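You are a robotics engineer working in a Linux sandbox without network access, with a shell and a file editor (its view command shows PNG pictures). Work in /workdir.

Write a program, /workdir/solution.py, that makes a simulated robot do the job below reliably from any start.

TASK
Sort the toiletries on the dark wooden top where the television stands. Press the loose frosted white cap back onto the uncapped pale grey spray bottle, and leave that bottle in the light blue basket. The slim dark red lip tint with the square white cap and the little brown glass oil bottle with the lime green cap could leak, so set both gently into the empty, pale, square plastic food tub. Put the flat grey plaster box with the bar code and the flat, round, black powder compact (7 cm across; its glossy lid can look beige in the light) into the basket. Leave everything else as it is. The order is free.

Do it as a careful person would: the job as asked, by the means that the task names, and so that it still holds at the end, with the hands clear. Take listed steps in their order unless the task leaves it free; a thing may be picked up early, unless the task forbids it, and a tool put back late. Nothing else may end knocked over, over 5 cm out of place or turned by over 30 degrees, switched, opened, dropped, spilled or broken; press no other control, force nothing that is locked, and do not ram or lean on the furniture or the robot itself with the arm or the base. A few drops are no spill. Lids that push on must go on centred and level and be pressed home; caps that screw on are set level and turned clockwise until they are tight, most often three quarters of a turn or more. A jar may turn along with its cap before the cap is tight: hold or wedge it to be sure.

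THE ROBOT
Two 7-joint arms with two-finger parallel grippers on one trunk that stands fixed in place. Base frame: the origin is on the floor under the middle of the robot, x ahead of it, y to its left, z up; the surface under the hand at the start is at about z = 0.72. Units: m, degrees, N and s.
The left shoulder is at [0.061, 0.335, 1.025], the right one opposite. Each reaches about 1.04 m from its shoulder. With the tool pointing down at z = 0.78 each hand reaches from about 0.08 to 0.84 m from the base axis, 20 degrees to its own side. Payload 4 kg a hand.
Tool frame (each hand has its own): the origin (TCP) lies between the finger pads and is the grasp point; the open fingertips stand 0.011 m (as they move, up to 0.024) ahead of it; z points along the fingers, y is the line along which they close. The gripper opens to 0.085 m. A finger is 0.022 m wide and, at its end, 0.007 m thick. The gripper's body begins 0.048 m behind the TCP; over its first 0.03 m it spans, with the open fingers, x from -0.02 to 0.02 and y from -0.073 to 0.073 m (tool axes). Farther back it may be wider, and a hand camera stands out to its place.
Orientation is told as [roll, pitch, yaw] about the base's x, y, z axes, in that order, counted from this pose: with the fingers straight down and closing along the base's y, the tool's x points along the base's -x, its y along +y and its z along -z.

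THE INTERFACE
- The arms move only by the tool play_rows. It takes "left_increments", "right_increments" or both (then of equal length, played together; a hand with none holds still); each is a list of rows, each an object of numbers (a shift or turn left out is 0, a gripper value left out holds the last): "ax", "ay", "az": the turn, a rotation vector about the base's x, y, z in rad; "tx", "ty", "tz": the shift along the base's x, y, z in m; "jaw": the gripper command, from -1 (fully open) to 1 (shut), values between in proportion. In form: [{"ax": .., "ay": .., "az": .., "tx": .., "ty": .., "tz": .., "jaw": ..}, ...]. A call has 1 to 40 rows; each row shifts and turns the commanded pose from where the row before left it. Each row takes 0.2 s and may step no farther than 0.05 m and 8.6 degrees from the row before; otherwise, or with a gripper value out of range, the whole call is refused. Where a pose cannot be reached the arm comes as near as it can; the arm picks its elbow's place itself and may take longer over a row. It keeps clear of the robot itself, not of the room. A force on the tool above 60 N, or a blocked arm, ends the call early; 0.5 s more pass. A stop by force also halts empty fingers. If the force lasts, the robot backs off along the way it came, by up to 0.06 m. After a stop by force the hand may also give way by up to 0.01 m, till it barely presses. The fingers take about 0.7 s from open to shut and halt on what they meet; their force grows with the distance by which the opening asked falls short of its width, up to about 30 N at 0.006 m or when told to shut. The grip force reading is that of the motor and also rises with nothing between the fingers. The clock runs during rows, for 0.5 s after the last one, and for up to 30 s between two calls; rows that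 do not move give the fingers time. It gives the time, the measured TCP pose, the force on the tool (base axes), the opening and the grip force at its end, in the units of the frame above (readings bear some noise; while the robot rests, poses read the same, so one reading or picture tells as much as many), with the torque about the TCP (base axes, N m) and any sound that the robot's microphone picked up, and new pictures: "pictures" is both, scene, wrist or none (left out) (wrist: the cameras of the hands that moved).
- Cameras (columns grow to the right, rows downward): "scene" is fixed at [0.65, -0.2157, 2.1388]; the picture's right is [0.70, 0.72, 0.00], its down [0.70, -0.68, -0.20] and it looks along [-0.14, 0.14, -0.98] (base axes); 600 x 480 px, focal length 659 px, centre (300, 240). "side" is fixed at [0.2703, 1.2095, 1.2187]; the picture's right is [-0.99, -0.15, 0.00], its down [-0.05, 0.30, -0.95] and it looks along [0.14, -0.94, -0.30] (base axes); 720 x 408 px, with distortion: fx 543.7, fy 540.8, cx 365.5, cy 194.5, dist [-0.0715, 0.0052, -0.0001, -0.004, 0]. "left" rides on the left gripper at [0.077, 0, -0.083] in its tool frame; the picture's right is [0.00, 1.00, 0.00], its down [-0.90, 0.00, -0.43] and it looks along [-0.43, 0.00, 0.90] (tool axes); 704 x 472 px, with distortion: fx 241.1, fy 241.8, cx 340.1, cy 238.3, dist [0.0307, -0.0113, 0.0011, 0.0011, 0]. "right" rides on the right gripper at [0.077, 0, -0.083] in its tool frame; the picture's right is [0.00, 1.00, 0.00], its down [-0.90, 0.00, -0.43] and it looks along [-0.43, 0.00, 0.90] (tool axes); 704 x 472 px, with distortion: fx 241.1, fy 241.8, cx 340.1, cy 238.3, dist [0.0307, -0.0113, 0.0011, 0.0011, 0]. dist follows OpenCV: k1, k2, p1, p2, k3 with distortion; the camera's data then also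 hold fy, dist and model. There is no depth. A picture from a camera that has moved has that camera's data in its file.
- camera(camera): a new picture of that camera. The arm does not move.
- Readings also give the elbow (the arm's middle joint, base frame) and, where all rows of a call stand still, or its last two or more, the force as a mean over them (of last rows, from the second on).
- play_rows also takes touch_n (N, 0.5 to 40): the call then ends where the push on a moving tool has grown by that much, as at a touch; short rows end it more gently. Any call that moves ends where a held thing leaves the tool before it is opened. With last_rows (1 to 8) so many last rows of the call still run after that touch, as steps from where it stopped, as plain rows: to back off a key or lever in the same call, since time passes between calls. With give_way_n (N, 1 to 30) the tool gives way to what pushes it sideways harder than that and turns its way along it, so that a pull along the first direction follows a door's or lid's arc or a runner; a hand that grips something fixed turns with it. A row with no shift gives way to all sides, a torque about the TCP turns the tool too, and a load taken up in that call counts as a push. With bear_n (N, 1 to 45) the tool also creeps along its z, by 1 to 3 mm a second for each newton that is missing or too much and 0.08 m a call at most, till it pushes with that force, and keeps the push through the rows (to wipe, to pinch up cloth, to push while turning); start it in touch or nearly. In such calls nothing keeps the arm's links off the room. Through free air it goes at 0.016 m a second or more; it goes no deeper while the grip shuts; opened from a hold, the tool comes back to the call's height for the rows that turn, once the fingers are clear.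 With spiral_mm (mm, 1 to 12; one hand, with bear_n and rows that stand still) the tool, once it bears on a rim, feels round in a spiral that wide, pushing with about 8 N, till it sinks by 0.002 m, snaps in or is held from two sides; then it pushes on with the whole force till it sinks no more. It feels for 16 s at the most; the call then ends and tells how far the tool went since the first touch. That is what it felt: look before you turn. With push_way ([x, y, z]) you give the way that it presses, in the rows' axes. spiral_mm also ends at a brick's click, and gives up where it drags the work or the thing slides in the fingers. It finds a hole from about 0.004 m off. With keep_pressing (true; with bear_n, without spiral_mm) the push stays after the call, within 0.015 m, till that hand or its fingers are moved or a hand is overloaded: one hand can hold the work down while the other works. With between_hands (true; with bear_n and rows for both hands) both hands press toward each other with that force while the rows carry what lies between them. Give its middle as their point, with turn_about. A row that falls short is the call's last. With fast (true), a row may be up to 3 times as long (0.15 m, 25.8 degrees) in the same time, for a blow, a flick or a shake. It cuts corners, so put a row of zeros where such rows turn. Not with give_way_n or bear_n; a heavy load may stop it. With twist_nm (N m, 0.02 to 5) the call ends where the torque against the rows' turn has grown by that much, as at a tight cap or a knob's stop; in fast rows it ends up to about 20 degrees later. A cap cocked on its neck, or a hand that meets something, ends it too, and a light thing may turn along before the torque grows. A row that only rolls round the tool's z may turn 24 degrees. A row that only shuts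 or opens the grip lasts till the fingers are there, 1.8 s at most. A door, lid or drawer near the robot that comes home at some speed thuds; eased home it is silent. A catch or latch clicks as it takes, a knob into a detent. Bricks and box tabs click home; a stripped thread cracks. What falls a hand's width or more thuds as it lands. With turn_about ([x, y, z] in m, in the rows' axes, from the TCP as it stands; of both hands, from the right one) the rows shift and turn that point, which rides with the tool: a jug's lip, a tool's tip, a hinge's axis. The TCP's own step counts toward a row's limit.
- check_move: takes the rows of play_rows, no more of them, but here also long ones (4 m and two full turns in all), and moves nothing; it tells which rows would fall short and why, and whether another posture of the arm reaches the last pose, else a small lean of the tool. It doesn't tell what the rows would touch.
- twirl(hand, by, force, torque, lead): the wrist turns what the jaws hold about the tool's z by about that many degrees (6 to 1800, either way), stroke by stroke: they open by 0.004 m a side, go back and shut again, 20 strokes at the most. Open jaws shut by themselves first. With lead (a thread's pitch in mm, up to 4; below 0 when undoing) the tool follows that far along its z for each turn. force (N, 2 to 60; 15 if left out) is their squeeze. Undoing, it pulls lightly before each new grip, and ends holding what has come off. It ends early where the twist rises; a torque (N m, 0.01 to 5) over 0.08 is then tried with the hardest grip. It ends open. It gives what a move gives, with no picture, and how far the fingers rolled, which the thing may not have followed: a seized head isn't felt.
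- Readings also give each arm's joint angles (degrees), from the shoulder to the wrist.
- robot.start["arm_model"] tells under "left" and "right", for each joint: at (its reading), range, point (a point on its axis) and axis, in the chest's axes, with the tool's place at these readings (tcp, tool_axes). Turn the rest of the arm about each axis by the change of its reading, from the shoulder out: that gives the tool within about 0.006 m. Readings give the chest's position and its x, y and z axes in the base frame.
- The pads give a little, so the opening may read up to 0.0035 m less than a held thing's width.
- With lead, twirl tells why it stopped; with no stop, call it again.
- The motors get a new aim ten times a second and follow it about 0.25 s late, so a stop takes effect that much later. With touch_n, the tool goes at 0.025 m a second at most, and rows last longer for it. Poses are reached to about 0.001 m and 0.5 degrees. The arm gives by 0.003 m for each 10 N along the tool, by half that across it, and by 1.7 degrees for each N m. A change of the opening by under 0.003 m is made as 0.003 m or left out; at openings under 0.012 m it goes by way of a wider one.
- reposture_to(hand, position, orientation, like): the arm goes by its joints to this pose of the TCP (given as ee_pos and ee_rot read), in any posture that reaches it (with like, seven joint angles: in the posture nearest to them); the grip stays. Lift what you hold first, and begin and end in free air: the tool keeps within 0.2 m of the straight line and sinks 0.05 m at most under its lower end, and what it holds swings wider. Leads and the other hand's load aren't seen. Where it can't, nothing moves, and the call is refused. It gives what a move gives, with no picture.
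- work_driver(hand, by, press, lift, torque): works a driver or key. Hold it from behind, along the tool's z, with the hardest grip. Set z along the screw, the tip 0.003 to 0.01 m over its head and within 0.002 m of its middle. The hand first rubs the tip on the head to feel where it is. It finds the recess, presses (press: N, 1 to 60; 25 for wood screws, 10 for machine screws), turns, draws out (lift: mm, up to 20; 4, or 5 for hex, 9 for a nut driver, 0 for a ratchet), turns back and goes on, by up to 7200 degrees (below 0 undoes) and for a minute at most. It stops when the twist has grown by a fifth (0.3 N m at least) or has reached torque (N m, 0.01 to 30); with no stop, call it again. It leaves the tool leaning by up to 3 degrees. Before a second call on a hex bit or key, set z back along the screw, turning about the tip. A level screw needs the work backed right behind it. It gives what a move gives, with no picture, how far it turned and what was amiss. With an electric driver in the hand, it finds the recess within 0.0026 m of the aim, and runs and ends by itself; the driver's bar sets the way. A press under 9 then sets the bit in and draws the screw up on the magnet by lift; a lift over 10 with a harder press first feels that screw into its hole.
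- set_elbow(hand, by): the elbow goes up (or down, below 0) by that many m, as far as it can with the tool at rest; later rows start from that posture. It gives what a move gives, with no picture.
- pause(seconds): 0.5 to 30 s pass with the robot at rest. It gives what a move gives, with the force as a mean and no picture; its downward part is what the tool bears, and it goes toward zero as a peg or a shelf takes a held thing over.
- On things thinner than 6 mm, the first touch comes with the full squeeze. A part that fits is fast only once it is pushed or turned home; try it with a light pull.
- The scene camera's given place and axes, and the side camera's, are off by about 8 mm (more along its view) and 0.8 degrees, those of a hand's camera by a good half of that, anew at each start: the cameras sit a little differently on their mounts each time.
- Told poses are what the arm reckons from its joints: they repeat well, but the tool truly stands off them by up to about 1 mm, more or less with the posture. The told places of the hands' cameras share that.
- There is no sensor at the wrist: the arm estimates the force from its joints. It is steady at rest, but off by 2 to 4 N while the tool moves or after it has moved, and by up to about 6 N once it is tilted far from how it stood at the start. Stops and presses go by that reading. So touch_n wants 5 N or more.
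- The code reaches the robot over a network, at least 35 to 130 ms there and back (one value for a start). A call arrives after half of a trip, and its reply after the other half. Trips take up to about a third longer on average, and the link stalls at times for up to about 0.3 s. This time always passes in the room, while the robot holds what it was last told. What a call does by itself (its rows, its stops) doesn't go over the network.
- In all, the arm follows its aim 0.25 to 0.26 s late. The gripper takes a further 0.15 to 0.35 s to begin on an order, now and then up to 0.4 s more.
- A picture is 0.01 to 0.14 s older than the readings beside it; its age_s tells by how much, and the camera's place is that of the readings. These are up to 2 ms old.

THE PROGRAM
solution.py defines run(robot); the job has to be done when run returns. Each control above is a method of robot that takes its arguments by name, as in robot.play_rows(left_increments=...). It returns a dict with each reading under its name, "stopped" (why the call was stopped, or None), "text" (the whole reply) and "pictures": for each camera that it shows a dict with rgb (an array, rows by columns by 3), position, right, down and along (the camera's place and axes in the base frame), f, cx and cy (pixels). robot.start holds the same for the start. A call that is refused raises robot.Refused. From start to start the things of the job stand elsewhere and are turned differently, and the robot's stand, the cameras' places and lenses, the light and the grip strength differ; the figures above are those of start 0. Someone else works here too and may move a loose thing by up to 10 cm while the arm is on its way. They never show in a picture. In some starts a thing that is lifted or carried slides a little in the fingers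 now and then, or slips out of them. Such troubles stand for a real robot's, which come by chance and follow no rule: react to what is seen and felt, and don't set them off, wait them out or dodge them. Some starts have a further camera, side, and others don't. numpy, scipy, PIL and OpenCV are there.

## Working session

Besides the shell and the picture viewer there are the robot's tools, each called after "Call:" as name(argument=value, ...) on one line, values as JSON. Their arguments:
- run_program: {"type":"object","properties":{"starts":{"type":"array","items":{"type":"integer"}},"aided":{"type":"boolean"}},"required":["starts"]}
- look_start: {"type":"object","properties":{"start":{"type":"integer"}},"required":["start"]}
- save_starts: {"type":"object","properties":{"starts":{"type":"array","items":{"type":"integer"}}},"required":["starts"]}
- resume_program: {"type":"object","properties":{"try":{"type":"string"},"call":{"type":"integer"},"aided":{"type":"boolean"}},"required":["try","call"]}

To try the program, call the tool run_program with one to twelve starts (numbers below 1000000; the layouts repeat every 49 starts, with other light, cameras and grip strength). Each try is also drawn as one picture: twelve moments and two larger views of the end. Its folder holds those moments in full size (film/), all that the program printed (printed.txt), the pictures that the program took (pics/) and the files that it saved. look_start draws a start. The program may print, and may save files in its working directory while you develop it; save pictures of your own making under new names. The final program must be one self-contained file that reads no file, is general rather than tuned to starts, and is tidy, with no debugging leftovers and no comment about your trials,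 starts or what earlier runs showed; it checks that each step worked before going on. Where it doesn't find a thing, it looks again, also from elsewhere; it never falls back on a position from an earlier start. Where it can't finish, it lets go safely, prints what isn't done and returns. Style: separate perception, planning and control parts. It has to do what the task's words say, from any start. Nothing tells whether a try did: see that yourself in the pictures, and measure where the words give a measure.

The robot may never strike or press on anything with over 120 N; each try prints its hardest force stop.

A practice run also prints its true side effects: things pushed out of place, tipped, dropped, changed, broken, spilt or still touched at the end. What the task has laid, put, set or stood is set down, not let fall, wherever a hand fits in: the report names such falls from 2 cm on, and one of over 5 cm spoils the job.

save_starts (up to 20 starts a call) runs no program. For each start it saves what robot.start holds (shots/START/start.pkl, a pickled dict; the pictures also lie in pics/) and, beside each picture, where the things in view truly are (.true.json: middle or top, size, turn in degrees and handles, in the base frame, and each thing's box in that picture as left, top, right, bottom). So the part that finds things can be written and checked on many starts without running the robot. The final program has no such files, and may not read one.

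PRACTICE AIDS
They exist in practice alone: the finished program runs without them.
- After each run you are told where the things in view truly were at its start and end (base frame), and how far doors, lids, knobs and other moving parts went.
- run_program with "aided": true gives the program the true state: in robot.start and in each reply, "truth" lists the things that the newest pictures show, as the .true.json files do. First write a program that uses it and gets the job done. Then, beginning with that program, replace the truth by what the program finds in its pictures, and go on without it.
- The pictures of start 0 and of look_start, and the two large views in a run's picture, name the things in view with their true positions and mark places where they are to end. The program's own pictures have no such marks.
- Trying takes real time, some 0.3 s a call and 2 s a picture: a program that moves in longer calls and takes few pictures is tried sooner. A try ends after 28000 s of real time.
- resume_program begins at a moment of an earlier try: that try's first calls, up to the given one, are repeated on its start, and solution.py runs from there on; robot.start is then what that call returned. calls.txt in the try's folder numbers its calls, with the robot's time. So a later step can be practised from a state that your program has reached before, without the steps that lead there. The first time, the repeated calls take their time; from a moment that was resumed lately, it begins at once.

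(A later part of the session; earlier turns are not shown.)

```bash
cd /workdir; cat src/e_job.py
```

```text
# ======================================================================================
# The job
# ======================================================================================

ATTEMPTS = 6
SURE = 0.5              # the least score at which a sighting counts where the thing is expected
FOUND = 0.6             # the least score at which it counts anywhere else
STILL = 0.006           # a thing that is seen farther than this from its place has been moved


class Workplace:
    """The arms and what they know of the room: getting about and looking round."""

    def __init__(self, robot):
        self.arms = {side: Arm(robot, side) for side in HANDS}
        pictures = robot.start["pictures"]
        views = [View(side, pictures[side], arm.pose, arm.opening) for side, arm in self.arms.items()]
        views.append(View("scene", pictures["scene"]))
        self.room = Room(find_front_edge(views))
        self.middle = find_blue_patch(views, self.room.edge)
        self.surveys = 0
        self.handled = set()

    @property
    def sides(self):
        """The arms whose cameras are known well enough to work by."""
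        return [side for side, arm in self.arms.items() if arm.mount_error is not None]

    def travel(self, arm, end):
        rise, across, sink = plan_path(self.room, arm.side, arm.pose, end, arm.opening, arm.roll, arm.hold)
        if np.linalg.norm(rise.p[-1] - arm.pose.p) > 0.003:
            arm.follow(rise, 2)
        arm.follow(across)
        if np.linalg.norm(end.p - across.p[-1]) > 0.003:
            arm.follow(sink, 2)
        arm.raise_elbow()

    def park(self, arm, others=()):
        """Bring an arm to rest, clear of the other one's way through these tool poses."""
        other = self.arms[other_side(arm.side)]
        for parking in plan_parking(self.room, arm.side, arm.pose, [other.pose, *others])[:6]:
            with suppress(OutOfReach):
                if np.linalg.norm(parking.p - arm.pose.p) > 0.03 or arm.wound_up:
                    self.travel(arm, parking)
                if arm.wound_up:
                    arm.unwind()
                return

    def make_way(self, arm, tools):
        self.park(self.arms[other_side(arm.side)], tools)

    def get_ready(self):
        """Bring both hands level to the front of the top, where it is safe to turn them."""
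        for arm in self.arms.values():
            depth = self.room.depth(arm.pose.p)
            if depth > 0.04:
                arm.go(arm.pose.shifted((0.03 - depth) * self.room.edge.R[:, 0]), 4)
        for arm in self.arms.values():
            if arm.wound_up:
                self.park(arm)

    def take_pictures(self, span):
        """Pictures of the top from a row of places along its edge, which differ from survey to survey."""
        room, views = self.room, []
        for side, stations in plan_stations(room, HANDS, self.middle, span).items():
            arm, own = self.arms[side], []
            tools = [plan_survey_view(room, side, along, n) for n, along in enumerate(stations, self.surveys)]
            tools = [tool for tool in tools if tool is not None]
            self.make_way(arm, tools)
            arm.open_to(FULL_OPENING)
            for tool in tools:
                with suppress(OutOfReach):
                    self.travel(arm, tool)
                    own.append(arm.picture())
            if arm.mount_error is None:
                arm.mount_error = find_mount_error(own)
            if arm.mount_error is not None:
                for view in own:
                    view.remount(arm.mount_error)
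                views += own
        self.surveys += 1
        if not views:
            raise Trouble("the top could not be seen")
        return views

    def survey(self, wanted):
        """Look the whole top over, find the wanted things on it and measure the relief of the rest."""
        room = self.room
        span = 0.6 if self.surveys and any(thing not in room.things for thing in wanted) else 0.48
        views = self.take_pictures(span)
        room.edge = find_front_edge(views)
        coarse, fine = (room.strip(self.middle, span + 0.22, 0.38, cell) for cell in (0.003, 0.0015))
        wall = find_wall(views, coarse)
        if wall is None:
            raise Trouble("the television could not be seen")
        reachable = np.arange(fine.shape[0])[:, None] < 2 * np.resize(wall.repeat(2), fine.shape[1]) - 8
        for thing in wanted:
            self.locate(thing, views, fine, reachable)
        room.set_relief(coarse, find_relief(views, coarse), wall)
        if BASKET in room.things:
            self.middle = room.along(room.things[BASKET].p)

    def locate(self, thing, views, grid, within=True):
        """Note where these pictures show a thing, or that they don't; tells which."""
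        room = self.room
        if thing in room.things and self.confirm(thing, views_of(room.things[thing].p, views)):
            return True
        last = room.things.pop(thing, None)
        found = sightings(thing, views, grid, TOP + FLOOR / 2, within)
        if found and found[0].score > FOUND:
            pose = found[0].pose
            foot = TOP if thing.rim else room.foot_height(pose.p)
            room.things[thing] = fit_outline(thing, Pose(at_height(pose.p, foot), pose.R), views)[0]
        elif thing in self.handled and GOALS[thing] is BASKET and BASKET in room.things:
            seen = sighting_in_basket(thing, room.things[BASKET], views)
            if seen and seen.support > (SURE if last and room.contains(BASKET, last.p) else FOUND):
                top = seen.pose.p + thing.height * seen.pose.R[:, 2]
                room.things[thing] = Pose(top - thing.height * UP, about_z(seen.pose.yaw))
        return thing in room.things

    def confirm(self, thing, views):
        """Whether the pictures show the thing about where it was; if so, its pose is put right."""
        last = self.room.things[thing]
        seen = examine(thing, last, views, reach=0.004)
        if seen.support < SURE or level_distance(seen.pose.p, last.p) > STILL:
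            return False
        self.room.things[thing] = seen.pose
        return True

    def look(self, arm):
        """A picture of the room. A held thing is checked for having slid in the fingers, and masked."""
        view = arm.picture()
        if arm.hold:
            thing = arm.hold.thing
            seen = sighting_in_fingers(thing, arm.load, view)
            if seen.support > SURE and np.linalg.norm(seen.pose.p - arm.load.p) > 0.002:
                arm.hold = arm.hold.found_at(arm.pose, seen.pose)
            foot = load_points(thing)
            view.hide(arm.load.apply(np.vstack([foot, foot + thing.height * UP])), 4)
        return view

    def glances(self, arm, thing, count, distance, axes=None):
        """So many pictures of the place where a thing should be, with the hand turned to these axes."""
        target, views = self.room.things[thing].p + thing.height * UP, []
        axes = arm.pose.R if axes is None else axes
        for tool in islice(plan_glances(self.room, arm.side, axes, target, distance, arm.opening, arm.hold), 8):
            with suppress(OutOfReach):
                self.travel(arm, tool)
                views.append(self.look(arm))
            if len(views) == count:
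                break
        if not views:
            raise Trouble(f"no place from which to see the {thing.name}")
        return views

    def look_around(self, arm, thing, count=3):
        """Find a thing again from a few places above where it was, and with it what belongs in it."""
        room, last = self.room, self.room.things[thing]
        views = self.glances(arm, thing, count, 0.22)
        grid = Grid.around(last.p, 0.14 + thing.top[0] / 2, 0.0015)
        near = np.linalg.norm((grid.places(0.0) - last.p)[..., :2], axis=-1) < 0.16
        held = arm.hold.thing if arm.hold else None
        contents = [t for t in room.things if thing is TUB and t not in (TUB, held) and room.contains(TUB, room.things[t].p)]
        for other in (thing, *contents):
            if not self.locate(other, views, grid, near):
                raise Trouble(f"the {other.name} is not where it should be")
        if thing is BASKET and level_distance(last.p, room.things[BASKET].p) > STILL:
            raise Trouble("the basket has been moved")


class Job:
    """The steps of the job, each with its check."""

    def __init__(self, robot):
        self.place = Workplace(robot)
        self.room, self.arms = self.place.room, self.place.arms
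        self.asides = cycle([0.0, 0.0, 0.0015, -0.0015])    # how far beside the bottle's axis the cap is tried

    @property
    def capped(self):
        return any(arm.snapped for arm in self.arms.values())

    def cap_is_over(self, height):
        """Whether the cap is known to be on the bottle, no more than this far above its seat."""
        cap, bottle = self.room.things.get(CAP), self.room.things.get(BOTTLE)
        return bool(cap and bottle) and level_distance(cap.p, bottle.p) < 0.01 and cap.p[2] - bottle.p[2] < CAP_SEAT + height

    def is_done(self, thing):
        if thing is CAP:
            return self.capped
        return thing in self.room.things and self.room.contains(GOALS[thing], self.room.things[thing].p)

    def in_sight(self):
        """The things that a survey can find: not those that others may cover by now."""
        covered = [thing for thing, goal in GOALS.items() if goal is not TUB and self.is_done(thing)]
        if self.cap_is_over(0.03):
            covered.append(BOTTLE)
        return [thing for thing in THINGS if thing not in covered]

    def reach_for(self, arm, hold, pose):
        """Bring the open fingers down round a thing, looking on the way; False if it has been moved."""
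        thing, room = hold.thing, self.room
        tool = hold.tool_at(pose)
        over = pose.p[2] + thing.height - tool.p[2] + fingertip(hold.wide) + 0.012
        self.place.travel(arm, tool.shifted((over + 0.04) * UP))
        arm.open_to(hold.wide)
        for above in (over, 0.0, None):
            before = room.things[thing]
            if not self.place.confirm(thing, [arm.picture()]):
                return False
            tool = room.things[thing] @ before.inverse() @ tool
            if above is None:
                return True
            arm.settle(Pose(at_height(tool.p, arm.pose.p[2]), tool.R), 0.0008)
            if arm.lower_to(tool.p[2] + above, 0.004) and arm.pose.p[2] > tool.p[2] + 0.003:
                return False

    def take(self, thing):
        """Pick the thing up; gives the arm that holds it."""
        room = self.room
        for _ in range(3):
            side, hold, pose, goal = plan_grasp(room, thing, goal_spots(room, thing), self.place.sides)
            arm = self.arms[side]
            self.place.make_way(arm, [hold.tool_at(pose), hold.tool_at(goal)])
            room.things[thing] = pose
            if self.reach_for(arm, hold, pose):
                arm.grip(hold)
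                self.place.handled.add(thing)
                self.place.confirm(thing, [arm.picture()])
                arm.hold = hold.found_at(arm.pose, room.things[thing])
                return arm
            self.place.look_around(arm, thing)
        raise Trouble(f"the fingers did not get round the {thing.name}")

    def aim(self, arm):
        """Carry the held thing near its goal and look at that; gives the pose in which to leave it."""
        thing, room = arm.hold.thing, self.room
        goal = GOALS[thing]
        for _ in range(3):
            pose, _ = plan_place(room, arm.side, arm.hold, goal_spots(room, thing))
            if pose is None:
                raise Trouble(f"no room for the {thing.name}")
            before = room.things[goal]
            views = self.place.glances(arm, goal, 1, 0.13 + goal.top[0] / 2, arm.hold.tool_at(pose).R)
            if self.place.confirm(goal, views):
                return room.things[goal] @ before.inverse() @ pose
            self.place.look_around(arm, goal)
        raise Trouble(f"the {goal.name} is not seen in the same place twice")

    def set_down(self, arm, pose, above, below):
        """Lower the held thing from so high above this pose to so far below; whether it came to bear."""
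        tool = arm.hold.tool_at(pose)
        self.place.travel(arm, tool.shifted(above * UP))
        arm.settle(tool.shifted(above * UP), 0.0007)
        return arm.lower_to(tool.p[2] + 0.012, 0.004) or arm.lower_to(tool.p[2] - below)

    def release(self, arm):
        """Let go of what is held, and rise clear of it."""
        hold, pose = arm.hold, arm.load
        self.room.things[hold.thing] = Pose(pose.p, about_z(pose.yaw))
        arm.open_to(hold.loose)
        arm.go(arm.pose.shifted((pose.p[2] + hold.thing.height + 0.04 - arm.pose.p[2]) * UP))

    def put(self, thing):
        """Move a thing into its container, and see that it is there.

        What lies in the basket gives way before it can be felt, so the thing is only nestled into that.
        """
        arm, goal = self.take(thing), GOALS[thing]
        soft = goal is BASKET
        for _ in range(3):
            pose = self.aim(arm)
            above = max(TOP + goal.height - pose.p[2], 0.0) + 0.025
            bears = self.set_down(arm, pose, above, 0.013 if soft else 0.04)
            if (bears or soft) and arm.load.p[2] < pose.p[2] + 0.025:
                break
        else:
            raise Trouble(f"the {thing.name} does not come to bear in the {goal.name}")
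        self.release(arm)
        self.place.look_around(arm, thing if soft else goal, 2)
        if not self.is_done(thing):
            raise Trouble(f"the {thing.name} did not stay in the {goal.name}")

    def hook_cap(self, arm, seat):
        """Lower the held cap onto the collar, and hook it over that if it catches; whether it went down."""
        collar = seat.shifted((COLLAR - CAP_SEAT) * UP)
        if not self.set_down(arm, collar, 0.032, 0.018) or arm.load.p[2] > collar.p[2] + 0.008:
            return False
        if arm.load.p[2] > collar.p[2] - 0.006 and not arm.snapped:
            collar = Pose(at_height(collar.p, max(arm.load.p[2], collar.p[2] - 0.002)), collar.R)
            costs = hook_costs(self.room, arm.side, arm.hold, seat)
            tools = arm.hold.tool_at(collar @ hook(1 if costs[0] < costs[1] else -1))
            arm.go(arm.hold.tool_at(collar.shifted(0.008 * UP)))
            arm.settle(tools[0], 0.0006)
            arm.feel_along(tools[1:])
            arm.lower_to(arm.hold.tool_at(collar).p[2] - 0.015)
        return arm.snapped or arm.load.p[2] < collar.p[2] - 0.006

    def seat_cap(self):
        """Bring the cap down over the bottle's collar. A miss may cock it in the fingers: it is taken anew."""
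        arm = self.take(CAP)
        seat = self.aim(arm)
        if not self.hook_cap(arm, seat.shifted(next(self.asides) * seat.R[:, 1])):
            arm.go(arm.hold.tool_at(Pose(arm.load.p + 0.04 * UP, seat.R)))
            raise Trouble("the cap does not go over the bottle's collar")
        self.release(arm)
        self.room.things[CAP] = seat

    def press_cap(self):
        """Press the cap home with the shut fingertips, unless it stands too high to be over the collar."""
        cap = self.room.things[CAP]
        side, tool = plan_press(self.room, self.place.sides, cap.p + CAP.height * UP)
        arm = self.arms[side]
        self.place.make_way(arm, [tool])
        self.place.travel(arm, tool.shifted(0.04 * UP))
        arm.open_to(0.0)
        arm.settle(tool.shifted(0.018 * UP))
        if not arm.lower_to(tool.p[2] - 0.008):
            raise Trouble("the cap is no longer on the bottle")
        too_high = arm.pose.p[2] - tool.p[2]
        if too_high > 0.007:
            self.room.things[CAP] = cap.shifted(too_high * UP)
        else:
            arm.press_until_snap(48)
        arm.go(arm.pose.shifted(0.05 * UP))
        if not self.capped:
            raise Trouble("the cap did not snap on")

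    def do(self, thing):
        for needed in (thing, GOALS[thing]):
            if needed not in self.room.things:
                raise Trouble(f"the {needed.name} was not found")
        if thing is not CAP:
            self.put(thing)
            return
        if not self.cap_is_over(0.004):
            self.seat_cap()
        if not self.capped:
            self.press_cap()

    def put_aside(self, arm):
        """Stand the held thing on the top again; failing that, let it go on whatever bears it."""
        failed = []
        while arm.hold and len(failed) < 6:
            spots = spare_spots(self.room, arm.hold.thing, arm.load, failed)
            pose, _ = plan_place(self.room, arm.side, arm.hold, spots)
            if pose is None:
                break
            failed.append(pose.p)
            with suppress(Trouble):
                if self.set_down(arm, pose, 0.025, 0.04) and arm.load.p[2] < pose.p[2] + 0.02:
                    arm.hold = arm.hold.found_at(arm.pose, pose)
                    self.release(arm)
        with suppress(Trouble):
            if arm.hold and arm.lower_to(TOP):
                self.release(arm)

    def clear_hands(self):
        """Set down what is held, and bring both arms to rest."""
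        for arm in sorted(self.arms.values(), key=lambda arm: arm.pose.p[2]):
            self.put_aside(arm)
            with suppress(Trouble):
                self.place.park(arm)

    def run(self):
        """Work through the steps, looking the top over again after each trouble; gives what is not done."""
        tries, troubles, unsure = dict.fromkeys(GOALS, 0), {}, True
        with suppress(Trouble):
            self.place.get_ready()
        while todo := [thing for thing in GOALS if not self.is_done(thing) and tries[thing] < ATTEMPTS]:
            thing = min(todo, key=lambda thing: tries[thing] // 2)
            tries[thing] += 1
            try:
                if unsure:
                    self.place.survey(self.in_sight())
                    unsure = False
                if not self.is_done(thing):
                    self.do(thing)
            except Trouble as trouble:
                troubles[thing], unsure = trouble, True
                self.clear_hands()
                if any(arm.hold for arm in self.arms.values()):
                    break
        self.clear_hands()
        return {thing: troubles.get(thing, "not tried") for thing in GOALS if not self.is_done(thing)}


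def run(robot):
    job = Job(robot)
    undone = job.run()
    for thing, trouble in undone.items():
        print(f"Not done: {thing.name} {'onto' if thing is CAP else 'into'} the {GOALS[thing].name} ({trouble})")
    if not undone:
        print("The bottle is capped and all four things are in their containers.")
```

```bash
cd /workdir; cat src/c_planning.py
```

```text
# ======================================================================================
# Planning: reach, clearance and paths
# ======================================================================================

SHOULDERS = {"left": np.array([0.06, 0.33, 1.025]), "right": np.array([0.06, -0.33, 1.025])}
UPPER_ARM, FOREARM, WRIST_TO_TCP = 0.4208, 0.3143, 0.3095
HEADINGS = np.arange(0.0, 360.0, 10.0)
PATH_STEP, PATH_TURN = 0.01, 2.0


def tool_axes(heading, lean):
    """Fingers down with the camera toward `heading`, then the tips swung that way by `lean`."""
    heading, lean = np.broadcast_arrays(heading, np.radians(lean))
    ahead, cos, sin = way(heading), np.cos(lean)[..., None], np.sin(lean)[..., None]
    x, z = cos * ahead + sin * UP, sin * ahead - cos * UP
    return np.stack([x, np.cross(z, x), z], -1)


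def posture(side, tool):
    """With the elbow up: the wrist's distance from the shoulder, its three angles and the elbow."""
    fingers = tool.R[..., 2]
    to_wrist = tool.p - WRIST_TO_TCP * fingers - SHOULDERS[side]
    reach, out = np.linalg.norm(to_wrist, axis=-1), unit(to_wrist)
    hinge = unit(np.cross(UP, out))
    cos = np.clip((UPPER_ARM ** 2 + reach ** 2 - FOREARM ** 2) / (2 * UPPER_ARM * reach), -1, 1)[..., None]
    elbow = UPPER_ARM * (cos * out + np.sqrt(1 - cos ** 2) * np.cross(out, hinge))
    forearm = unit(to_wrist - elbow)
    wrist_hinge = unit(np.cross(forearm, fingers))
    bend = np.degrees(np.arccos(np.clip(np.sum(forearm * fingers, -1), -1, 1)))
    return (reach, signed_angle(hinge, wrist_hinge, forearm), bend,
            signed_angle(-wrist_hinge, tool.R[..., 1], fingers), elbow + SHOULDERS[side])


def strain(side, tool):
    """About 0 in an easy posture, growing toward the joints' ends, infinite beyond them."""
    reach, twist, bend, roll, _ = posture(side, tool)
    twist, roll = np.abs(twist), np.abs(roll)
    cost = (ramp(reach, 0.64, 0.72) ** 2 + 2 * ramp(reach, 0.42, 0.3) ** 2 + 2 * ramp(bend, 45, 15) ** 2
            + ramp(bend, 85, 110) ** 2 + ramp(twist, 20, 75) ** 2 + 2 * ramp(roll, 80, 160) ** 2)
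    possible = (reach > 0.3) & (reach < 0.722) & (bend > 15) & (bend < 110) & (twist < 75) & (roll < 160)
    return np.where(possible, cost, np.inf)


def working_strain(side, tools, lift=0.07):
    """The strain at these poses and above them, and the cost of getting in the other arm's way."""
    from_other = np.linalg.norm((tools.p - SHOULDERS[other_side(side)])[..., :2], axis=-1)
    return np.maximum(strain(side, tools), strain(side, tools.shifted(lift * UP))) + 4 * ramp(from_other, 0.48, 0.3)


@lru_cache(None)
def hand_balls(opening):
    """Centres and radii of balls, in the tool frame, that stand for the hand and its camera."""
    balls = []
    for half, corners in hand_links(opening):
        for a, b in zip(corners, corners[1:] + corners[:1]):
            n = int(np.ceil(np.hypot(a[0] - b[0], a[1] - b[1]) / 0.011))
            balls += [(x, *c, 0.0) for c in np.linspace(a, b, n, endpoint=False) for x in (-half, 0, half)]
    balls += [(0.0, 0.0, z, 0.047) for z in np.arange(-0.115, -0.34, -0.035)]
    balls += [(0.082, 0.0, -0.095, 0.032), (0.05, 0.0, -0.125, 0.03), (0.065, 0.0, -0.175, 0.04)]
    return np.array(balls)[:, :3], np.array(balls)[:, 3]


def load_points(thing):
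    """Points round the foot of a thing, in its own frame."""
    return np.vstack([outline(*thing.footprint, 0.008)[0], np.zeros(3)])


def distance_to(thing, pose, points):
    """Signed distance to a thing and the space under it; of a container, only the wall counts."""
    local = (points - pose.p) @ pose.R
    across, above = outside(thing, local), local[..., 2] - thing.height
    if thing.rim:
        across = np.maximum(across, WALL_SLOPE * np.minimum(above, 0) - thing.rim - across)
    return np.hypot(np.maximum(across, 0), np.maximum(above, 0)) + np.minimum(np.maximum(across, above), 0)


class Room:
    """What is known of the room: the top's edge, the things of the job and the relief of the rest.

    Until there is a relief, only the space high above the front of the top counts as free.
    """

    def __init__(self, edge):
        self.edge = edge
        self.things = {}
        self.grid = self.relief = self.distances = None

    def depth(self, points):
        return (points - self.edge.p) @ self.edge.R[:, 0]

    def along(self, points):
        return (points - self.edge.p) @ self.edge.R[:, 1]

    def strip(self, middle, span, depth, cell):
        """A grid from just before the edge to this depth, and `span` to both sides of `middle`."""
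        corner = Pose(np.array([-0.045, middle - span, 0.0]), np.eye(3))
        return Grid(self.edge @ corner, (round((depth + 0.045) / cell), round(2 * span / cell)), cell)

    def set_relief(self, grid, relief, wall):
        """Keep the relief without the things of the job, which may move, and with the wall."""
        places = grid.places(TOP)
        relief = np.where(self.depth(places) > -0.02, relief, TOP)
        taken_out = np.zeros(grid.shape, bool)
        for thing, pose in self.things.items():
            across = outside(thing, (places - pose.p) @ pose.R)
            own = (across < 0.008) & (relief < pose.p[2] + thing.height + 0.015)
            taken_out |= own & (across > -thing.rim - 0.009) if thing.rim else own
        relief[taken_out] = TOP
        relief = np.where(ndimage.maximum_filter(taken_out, 7), ndimage.grey_opening(relief, 3), relief)
        parts, _ = ndimage.label(relief > TOP + 0.02, np.ones((3, 3)))
        relief[(parts > 0) & (np.bincount(parts.ravel())[parts] < 20)] = TOP
        relief[np.arange(grid.shape[0])[:, None] >= wall] = np.inf
        levels = np.arange(TOP, TOP + 0.25, grid.cell)
        solid = (relief[..., None] > levels - grid.cell / 2) & (relief[..., None] > TOP + 0.0075)
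        distances = ndimage.distance_transform_edt(~solid) - ndimage.distance_transform_edt(solid)
        self.grid, self.relief = grid, relief
        self.distances = (grid.cell * (distances - 0.5 * np.sign(distances))).astype(np.float32)

    def foot_height(self, point):
        """The height of the floor that a thing at this point stands on."""
        return TOP + FLOOR * any(self.contains(container, point) for container in (BASKET, TUB))

    def contains(self, container, point):
        pose = self.things.get(container)
        return pose is not None and outside(container, (point - pose.p) @ pose.R) < 0

    def surface(self, points):
        """The height of whatever lies under these points, the containers aside."""
        heights = ndimage.map_coordinates(self.relief, np.moveaxis(self.grid.index(points), -1, 0),
                                          order=0, mode="nearest")
        for thing, pose in self.things.items():
            if not thing.rim:
                top = pose.p + thing.height * pose.R[:, 2]
                covered = outside(thing, (points - top) * [1, 1, 0] @ about_z(pose.yaw)) < 0.004
                heights = np.where(covered, np.maximum(heights, top[2]), heights)
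        return heights

    def gaps(self, points, ignore=()):
        """The distance of each point from everything but the bare top."""
        if self.distances is None:
            return np.minimum(0.2 - self.depth(points), points[..., 2] - TOP - 0.14)
        cells = [*np.moveaxis(self.grid.index(points), -1, 0), (points[..., 2] - TOP) / self.grid.cell]
        gaps = ndimage.map_coordinates(self.distances, cells, order=1, mode="nearest")
        flat = points.reshape(-1, 3)
        low, high = flat.min(0), flat.max(0)
        for thing, pose in self.things.items():
            near = np.linalg.norm(np.clip(pose.p, low, high) - pose.p) < thing.height + thing.footprint[0] / 2 + 0.04
            if near and thing not in ignore:
                gaps = np.minimum(gaps, distance_to(thing, pose, points))
        return gaps

    def hand_gaps(self, tools, opening, ignore=()):
        """The least distance of the fingers, and of the rest of the hand, from the room."""
        centres, radii = hand_balls(round(opening, 3))
        points = tools.apply(centres)
        gaps = self.gaps(points, ignore) - radii
        gaps[points[..., 2] - radii < TOP + 0.001] = -1.0
        fingers = centres[:, 2] > -0.035
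        return gaps[..., fingers].min(-1), gaps[..., ~fingers].min(-1)

    def clearance(self, tools, opening, hold):
        """The least distance of the hand, and of what it holds, from the room."""
        ignore = (hold.thing,) if hold else ()
        gap = np.minimum(*self.hand_gaps(tools, opening, ignore))
        if hold:
            foot = (tools @ hold.pose).apply(load_points(hold.thing))
            gap = np.minimum(gap, np.minimum(self.gaps(foot, ignore), foot[..., 2] - TOP).min(-1))
        return gap

    def crowding(self, tools, opening, ignore=()):
        """0 where the hand has plenty of room, growing as it gets tight, infinite where it would touch."""
        fingers, body = self.hand_gaps(tools, opening, ignore)
        cost = 3 * ramp(fingers, 0.014, 0.0) ** 2 + 4 * ramp(body, 0.025, 0.0) ** 2
        return np.where((fingers > 0.0005) & (body > 0.003), cost, np.inf)


def cheapest(costs, extra, limit=np.inf):
    """The index and total of the least cost + extra(indices), asking `extra` as seldom as can be."""
    order, best = np.argsort(costs), None
    for i in range(0, len(order), 48):
        batch = order[i:i + 48][costs[order[i:i + 48]] < limit]
        if not len(batch):
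            break
        totals = costs[batch] + extra(batch)
        if totals.min() < limit:
            best, limit = batch[totals.argmin()], totals.min()
    return best, limit


def straight(side, start, end, roll=None):
    """Poses in small steps from start to end, turning the way that keeps the wrist in its range."""
    swing_axis = np.cross(start.R[:, 2], end.R[:, 2])
    swing = unit(swing_axis) * np.arctan2(np.linalg.norm(swing_axis), start.R[:, 2] @ end.R[:, 2])
    turn = signed_angle(Rotation.from_rotvec(swing).apply(start.R[:, 1]), end.R[:, 1], end.R[:, 2])
    if roll is None:
        roll = posture(side, start)[3]
    if abs(turn) > 5:
        turn += 360 * np.round((posture(side, end)[3] - roll - turn) / 360)
    n = int(max(1, np.ceil(np.linalg.norm(end.p - start.p) / PATH_STEP),
                np.ceil(np.hypot(turn, np.degrees(np.linalg.norm(swing))) / PATH_TURN)))
    part = np.arange(1, n + 1)[:, None] / n
    turns = Rotation.from_rotvec(part * swing) * Rotation.from_rotvec(part * start.R[:, 2] * np.radians(turn))
    return Pose(start.p + part * (end.p - start.p), turns.as_matrix() @ start.R)


def taut(heights):
    """The lowest curve over these heights that has no dips."""
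    hull = [0]
    for i in range(1, len(heights)):
        while len(hull) > 1 and ((heights[hull[-1]] - heights[hull[-2]]) * (i - hull[-2])
                                 <= (heights[i] - heights[hull[-2]]) * (hull[-1] - hull[-2])):
            hull.pop()
        hull.append(i)
    return np.interp(np.arange(len(heights)), hull, heights[hull])


def plan_path(room, side, start, end, opening, roll=None, hold=None, margin=0.02):
    """Legs from start to end: straight up, across as low as is safe, and straight down."""
    line = straight(side, start, end, roll)
    line = Pose(np.vstack([start.p, line.p]), np.concatenate([start.R[None], line.R]))
    clearance = partial(room.clearance, opening=opening, hold=hold)
    if clearance(line[-1:])[0] < 0:
        raise OutOfReach(f"no room for the {side} hand")
    arch = np.sin(np.linspace(0, np.pi, len(line.p)))[:, None] ** 0.7 if len(line.p) > 2 else 0.0
    for bulge in (0.0, 0.03, 0.06, 0.1, 0.15):
        base = line.shifted(-bulge * np.nan_to_num(arch) * room.edge.R[:, 0])
        low, high = np.zeros(len(base.p)), np.maximum(TOP + 0.33 - base.p[:, 2], 0)
        most = clearance(base.shifted(high[:, None] * UP))
        if most.min() < min(0.015, most[0], max(most[-1], 0.004)) - 0.001:
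            continue
        wanted = np.minimum(margin, most - 0.001)
        high[clearance(base) >= wanted] = 0.0
        for _ in range(6):
            half = (low + high) / 2
            clear = clearance(base.shifted(half[:, None] * UP)) >= wanted
            low, high = np.where(clear, low, half), np.where(clear, half, high)
        across = base.shifted((taut(ndimage.maximum_filter1d(high, 3) + base.p[:, 2]) - base.p[:, 2])[:, None] * UP)
        reach = posture(side, across)[0]
        if reach.min() > 0.26 and reach.max() < 0.732:
            return straight(side, start, across[0]), refined(across), straight(side, across[-1], end)
    raise OutOfReach(f"no free way for the {side} hand")


def refined(path):
    """The same path from its second pose on, with poses put in where its steps are long."""
    parts = [(path.p[i - 1] + (path.p[i] - path.p[i - 1]) * k / n, path.R[i])
             for i in range(1, len(path.p))
             for n in [max(1, int(np.ceil(np.linalg.norm(path.p[i] - path.p[i - 1]) / 0.012)))]
             for k in range(1, n + 1)]
    return Pose(*map(np.array, zip(*parts)))


def plan_view(room, side, camera_place, target, heading, limit=3.0):
    """The tool pose that shows the target best from about this place; None if there is none."""
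    headings, leans, pulls = (a.ravel() for a in np.meshgrid(HEADINGS, np.arange(5.0, 56, 8), [0, 0.04, 0.08, 0.12]))
    axes = tool_axes(headings, leans)
    places = camera_place + pulls[:, None] * unit((SHOULDERS[side] - camera_place) * [1, 1, 0])
    tools = Pose(places - axes @ CAMERA_MOUNT.p, axes)
    seen = (tools @ CAMERA_MOUNT).inverse().apply(target[None])[:, 0]
    across, down = seen[:, 0] / seen[:, 2], seen[:, 1] / seen[:, 2]
    costs = (strain(side, tools) + 15 * pulls + 2 * across ** 2 + 4 * (down + 0.15) ** 2
             + 0.8 * (1 - way(headings) @ way(heading)))
    costs[(np.abs(across) > 0.8) | (down > 0.25) | (down < -0.7)] = np.inf
    best, _ = cheapest(costs, lambda i: np.where(np.minimum(*room.hand_gaps(tools[i], FULL_OPENING)) > 0.02,
                                                 0.0, np.inf), limit)
    return None if best is None else tools[best]


def plan_glances(room, side, axes, target, distance, opening, hold):
    """Tool poses with these axes, best first and some way apart, that show the target beyond the fingers."""
    across, down, scales = (a.ravel() for a in np.meshgrid(
        np.linspace(-0.6, 0.6, 9), np.linspace(-0.65, -0.15, 6), [0.85, 1.0, 1.2, 1.45, 1.7]))
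    rays = unit(np.column_stack([across, down, np.ones(len(down))])) @ (axes @ CAMERA_MOUNT.R).T
    tools = Pose(target - distance * scales[:, None] * rays - axes @ CAMERA_MOUNT.p, np.tile(axes, (len(rays), 1, 1)))
    costs = working_strain(side, tools, 0.02) + across ** 2 + 4 * (down + 0.35) ** 2 + np.abs(scales - 1)
    costs[room.clearance(tools, opening, hold) < 0.015] = np.inf
    while np.isfinite(costs.min()):
        best = tools[costs.argmin()]
        yield best
        costs[np.linalg.norm(tools.p - best.p, axis=1) < 0.25 * distance] = np.inf


def plan_stations(room, sides, middle, span):
    """For each arm, the places along the edge that it is to look from, the middle ones first."""
    alongs = middle + np.arange(-span, span + 0.01, 0.06)
    places = room.edge.apply(np.column_stack([np.full(len(alongs), 0.08), alongs, np.zeros(len(alongs))]))
    distances = {side: np.linalg.norm(places - SHOULDERS[side], axis=1) for side in sides}
    nearest, stations = np.min(list(distances.values()), 0), {}
    for side in sides:
        count = np.count_nonzero(distances[side] == nearest)
        if count >= 3:
            own = np.sort(alongs[np.argsort(distances[side] - nearest, kind="stable")[:max(count, 6)]])
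            stations[side] = own if abs(own[0] - middle) <= abs(own[-1] - middle) else own[::-1]
    return stations


def plan_survey_view(room, side, along, number):
    """One of a row of viewing poses that zigzags along the edge."""
    depth = (0.04, 0.13)[number % 2]
    place, target = room.edge.apply(np.array([[depth, along, TOP + 0.31], [0.11 + depth / 2, along, TOP]]))
    return plan_view(room, side, place, target, room.edge.yaw + (-35, 0, 35)[number % 3])


def skeleton(side, tools):
    """Points along the arm, from the shoulder to the TCP and the camera."""
    joints = [np.broadcast_to(SHOULDERS[side], tools.p.shape), posture(side, tools)[4],
              tools.p - WRIST_TO_TCP * tools.R[..., 2], tools.p, (tools @ CAMERA_MOUNT).p]
    return np.concatenate([np.linspace(a, b, 6, axis=-2) for a, b in zip(joints, joints[1:])], -2)


def plan_parking(room, side, now, others):
    """Resting poses high over or before the top's edge, best first: away from the other arm while
    its tool goes from one of the poses `others` to the next."""
    bearings, radii = (a.ravel() for a in np.meshgrid(np.arange(-110.0, 111, 10), [0.24, 0.3, 0.36, 0.42]))
    tools = Pose(SHOULDERS[side] + radii[:, None] * way(bearings), tool_axes(bearings, 0.0))
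    other = other_side(side)
    swept = [skeleton(other, straight(other, a, b)[::-4]).reshape(-1, 3) for a, b in zip(others, others[1:] + others[-1:])]
    gap = cKDTree(np.vstack(swept)).query(skeleton(side, tools))[0].min(-1)
    depth, moved = room.depth(tools.p), np.linalg.norm(tools.p - now.p, axis=1)
    from_shoulder = np.linalg.norm((np.linspace(now.p, tools.p, 12) - SHOULDERS[side])[..., :2], axis=-1).min(0)
    costs = 15 * ramp(gap, 0.28, 0.0) + 2 * ramp(depth, 0.0, 0.1) + 3 * np.abs(radii - 0.36) + moved + (moved > 0.03)
    off_trunk = (tools.p[:, 0] > 0.13) | (np.abs(tools.p[:, 1]) > 0.5)
    free = off_trunk & (from_shoulder > 0.2) & (depth < 0.09) & (np.minimum(*room.hand_gaps(tools, FULL_OPENING)) > 0.03)
    return [tools[i] for i in np.argsort(costs) if free[i]]


# ======================================================================================
# Planning: where to take hold, and where to put things
# ======================================================================================

@dataclass(frozen=True)
class Hold:
    """How a thing sits in the fingers."""
    thing: Thing
    width: float
    pose: Pose          # the thing's frame in the tool's

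    @property
    def wide(self):
        return min(self.width + 2 * self.thing.play, FULL_OPENING)

    @property
    def tight(self):
        return self.width - self.thing.squeeze

    @property
    def loose(self):
        return self.width + 0.009

    def tool_at(self, thing_pose):
        return thing_pose @ self.pose.inverse()

    def found_at(self, tool, thing_pose):
        """This hold with the thing at the place where it was seen; the fingers keep it square."""
        return replace(self, pose=Pose((tool.inverse() @ thing_pose).p, self.pose.R))

    @property
    def overlap(self):
        """How far the thing can slide down before it leaves the pads."""
        return self.thing.height - self.pose.inverse().apply(fingertip(self.width) * UP[None])[0, 2]

    def at_its_end(self, width):
        """This hold with the thing, now this wide between the pads, as far down as it can hang."""
        return Hold(self.thing, width, self.pose.shifted(-self.overlap * self.pose.R[:, 2]))


@dataclass(frozen=True)
class Spots:
    """Places for the foot of a thing, each with its cost."""
    places: np.ndarray
    costs: np.ndarray
    on_bottle: bool = False
    yaw: float = None   # the turn of the thing that is best kept, if any


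def holds_for(thing):
    """The ways to hold a standing thing from above, each with its cost."""
    sides = [(0.0, thing.footprint[1])]
    if thing.symmetry == 180:
        sides.append((90.0, thing.footprint[0]))
    leans = (0.0, 8.0, 16.0, 24.0, 31.0, 38.0, 45.0, -10.0, -20.0)
    offsets = (0.0,) if thing.round else (0.0, 0.004, -0.004)
    for (heading, width), lean, offset, (rank, height) in product(sides, leans, offsets, enumerate(thing.grips)):
        axes = tool_axes(heading, lean)
        pad_end = np.array([offset - 0.004 * np.clip(lean / 20, -1, 1), 0.0, fingertip(width)])
        cost = 0.35 * rank + (lean / 30) ** 2 + 0.2 * (lean < 0) + 60 * abs(offset)
        yield Hold(thing, width, Pose(height * UP - axes @ pad_end, axes).inverse()), cost


def turned(places, yaws):
    """Upright poses for every pair of place and yaw."""
    axes = np.array([about_z(yaw) for yaw in yaws])
    return Pose(np.repeat(places, len(yaws), 0), np.tile(axes, (len(places), 1, 1)))


def hook(side):
    """How the cap moves in its own frame, from over the collar's top, to slip over the collar.

    One side (1 or -1 along x) dips past the collar's edge and is drawn against it, which centres
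    the cap; then the other side is let down.
    """
    keys = np.array([(0.003, 0.008, 14), (0.003, 0.0027, 14), (-0.002, 0.0027, 14), (-0.002, -0.003, 0), (0, -0.004, 0)])
    steps = [np.linspace(a, b, 5)[[1, 2, 3, 4, 4]] for a, b in zip(keys, keys[1:])]
    along, up, tilt = np.vstack([keys[0], *steps]).T
    return Pose(np.column_stack([side * along, np.zeros(len(up)), up]),
                Rotation.from_euler("y", side * tilt[:, None], degrees=True).as_matrix())


def hook_costs(room, side, hold, seats):
    """The cost of hooking the held cap on toward 1 and toward -1, for these poses of the seated cap."""
    tools = [hold.tool_at(seats.shifted((COLLAR - CAP_SEAT) * UP) @ hook(toward)[0]) for toward in (1, -1)]
    return [strain(side, tool) + room.crowding(tool, hold.width, (CAP, BOTTLE)) for tool in tools]


def plan_place(room, side, hold, spots, limit=np.inf):
    """The best pose to leave the held thing in, and its cost; no pose if there is none under the limit."""
    poses = turned(spots.places, HEADINGS)
    tools = hold.tool_at(poses)

    def tightness(i):
        if spots.on_bottle:
            return room.crowding(tools[i], hold.loose, (CAP, BOTTLE)) + np.minimum(*hook_costs(room, side, hold, poses[i]))
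        foot = poses[i].shifted(0.008 * UP).apply(load_points(hold.thing))
        fits = room.gaps(foot, (hold.thing,)).min(-1) > 0.002
        return np.where(fits, room.crowding(tools[i], hold.loose, (hold.thing,)), np.inf)

    costs = np.repeat(spots.costs, len(HEADINGS)) + working_strain(side, tools)
    if spots.yaw is not None:
        costs += 6 * (1 - poses.R[..., 0] @ way(spots.yaw))
    best, cost = cheapest(costs, tightness, limit)
    return (None if best is None else poses[best]), cost


def plan_grasp(room, thing, spots, sides):
    """The arm, the hold and the turned pose of the thing that suit both taking and placing it."""
    pose = room.things[thing]
    poses = turned(pose.p[None], HEADINGS if thing.round else pose.yaw + np.arange(0, 360, thing.symmetry))
    options = []
    for side, (hold, cost) in product(sides, holds_for(thing)):
        tools = hold.tool_at(poses)
        best, cost = cheapest(cost + working_strain(side, tools), lambda i: room.crowding(tools[i], hold.wide, (thing,)))
        if best is not None:
            options.append((cost, side, hold, poses[best]))
    choice, least = None, np.inf
    for cost, side, hold, pose in sorted(options, key=lambda option: option[0]):
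        place, place_cost = plan_place(room, side, hold, spots, least - cost)
        if place is not None:
            choice, least = (side, hold, pose, place), cost + place_cost
    if choice is None:
        raise Trouble(f"no way to take and place the {thing.name}")
    return choice


def tub_spots(room, thing):
    """The four quarters of the tub's floor, those far from what stands there first."""
    places = room.things[TUB].apply(0.019 * way(np.arange(45.0, 360, 90)) + FLOOR * UP)
    others = [room.things[t].p for t in (OIL, TINT) if t is not thing and t in room.things]
    return Spots(places, sum((10 * ramp(np.linalg.norm(places - p, axis=1), 0.034, 0.02) for p in others), np.zeros(4)))


def basket_spots(room, thing):
    """Low places in the basket where a flat thing is borne by what lies there, with no hole to slide into."""
    basket, radius = room.things[BASKET], max(thing.top[:2]) / 2
    x, y = np.meshgrid(np.arange(-0.084, 0.085, 0.004), np.arange(-0.052, 0.053, 0.004))
    local = np.column_stack([x.ravel(), y.ravel(), np.zeros(x.size)])
    local = local[outside(BASKET, local) < -thing.top[1] / 2 - BASKET.rim - 0.008]
    disc = np.vstack([r * way(np.arange(0.0, 360, 0.2 / r)) for r in np.arange(radius + 0.016, 0.002, -0.004)])
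    places, heights = basket.apply(local), room.surface(basket.apply(local[:, None] + disc))
    under = np.linalg.norm(disc, axis=1) < radius + 0.001
    places[:, 2] = np.maximum(np.percentile(heights[:, under], 99, axis=1), TOP + FLOOR)
    off_wall = outside(BASKET, local[:, None] + disc) < -BASKET.rim - 0.012
    holes = np.mean(off_wall * ramp(places[:, 2:] - heights, 0.04, 0.07), axis=1)
    sticks_out = ramp(places[:, 2] - TOP - BASKET.height, -0.004, 0.004)
    costs = 150 * (places[:, 2] - TOP) + 30 * holes + 20 * sticks_out
    order = np.argsort(costs)[:120]
    return Spots(places[order], costs[order] - costs.min())


def goal_spots(room, thing):
    """Where the job wants this thing."""
    if GOALS[thing] is BOTTLE:
        return Spots(room.things[BOTTLE].p[None] + CAP_SEAT * UP, np.zeros(1), on_bottle=True)
    return tub_spots(room, thing) if GOALS[thing] is TUB else basket_spots(room, thing)


def spare_spots(room, thing, load, failed):
    """Places on the top under or near a held thing, away from the edge and from those that have failed."""
    origin = at_height(load.p, TOP)
    places = origin + np.vstack([np.zeros(3), *(r * way(np.arange(0.0, 360, 15)) for r in np.arange(0.03, 0.25, 0.03))])
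    costs = 30 * np.linalg.norm(places - origin, axis=1)
    costs[room.depth(places) < 0.02 + thing.footprint[0] / 2] = np.inf
    for i, place in enumerate(places):
        if room.foot_height(place) > TOP or any(level_distance(place, spot) < 0.05 for spot in failed):
            costs[i] = np.inf
    return Spots(places, costs, yaw=load.yaw)


def plan_press(room, sides, top):
    """The arm and pose in which shut fingertips rest on this point from above."""
    headings, leans = (a.ravel() for a in np.meshgrid(HEADINGS, [0.0, 6.0, 12.0]))
    axes = tool_axes(headings, leans)
    tools = Pose(top - fingertip(0.0) * axes[..., 2], axes)
    options = [(cheapest(working_strain(side, tools) + leans / 3,
                         lambda i: room.crowding(tools[i], 0.0, (CAP, BOTTLE))), side) for side in sides]
    (best, _), side = min(options, key=lambda option: option[0][1])
    if best is None:
        raise Trouble("no way to press the cap")
    return side, tools[best]
```

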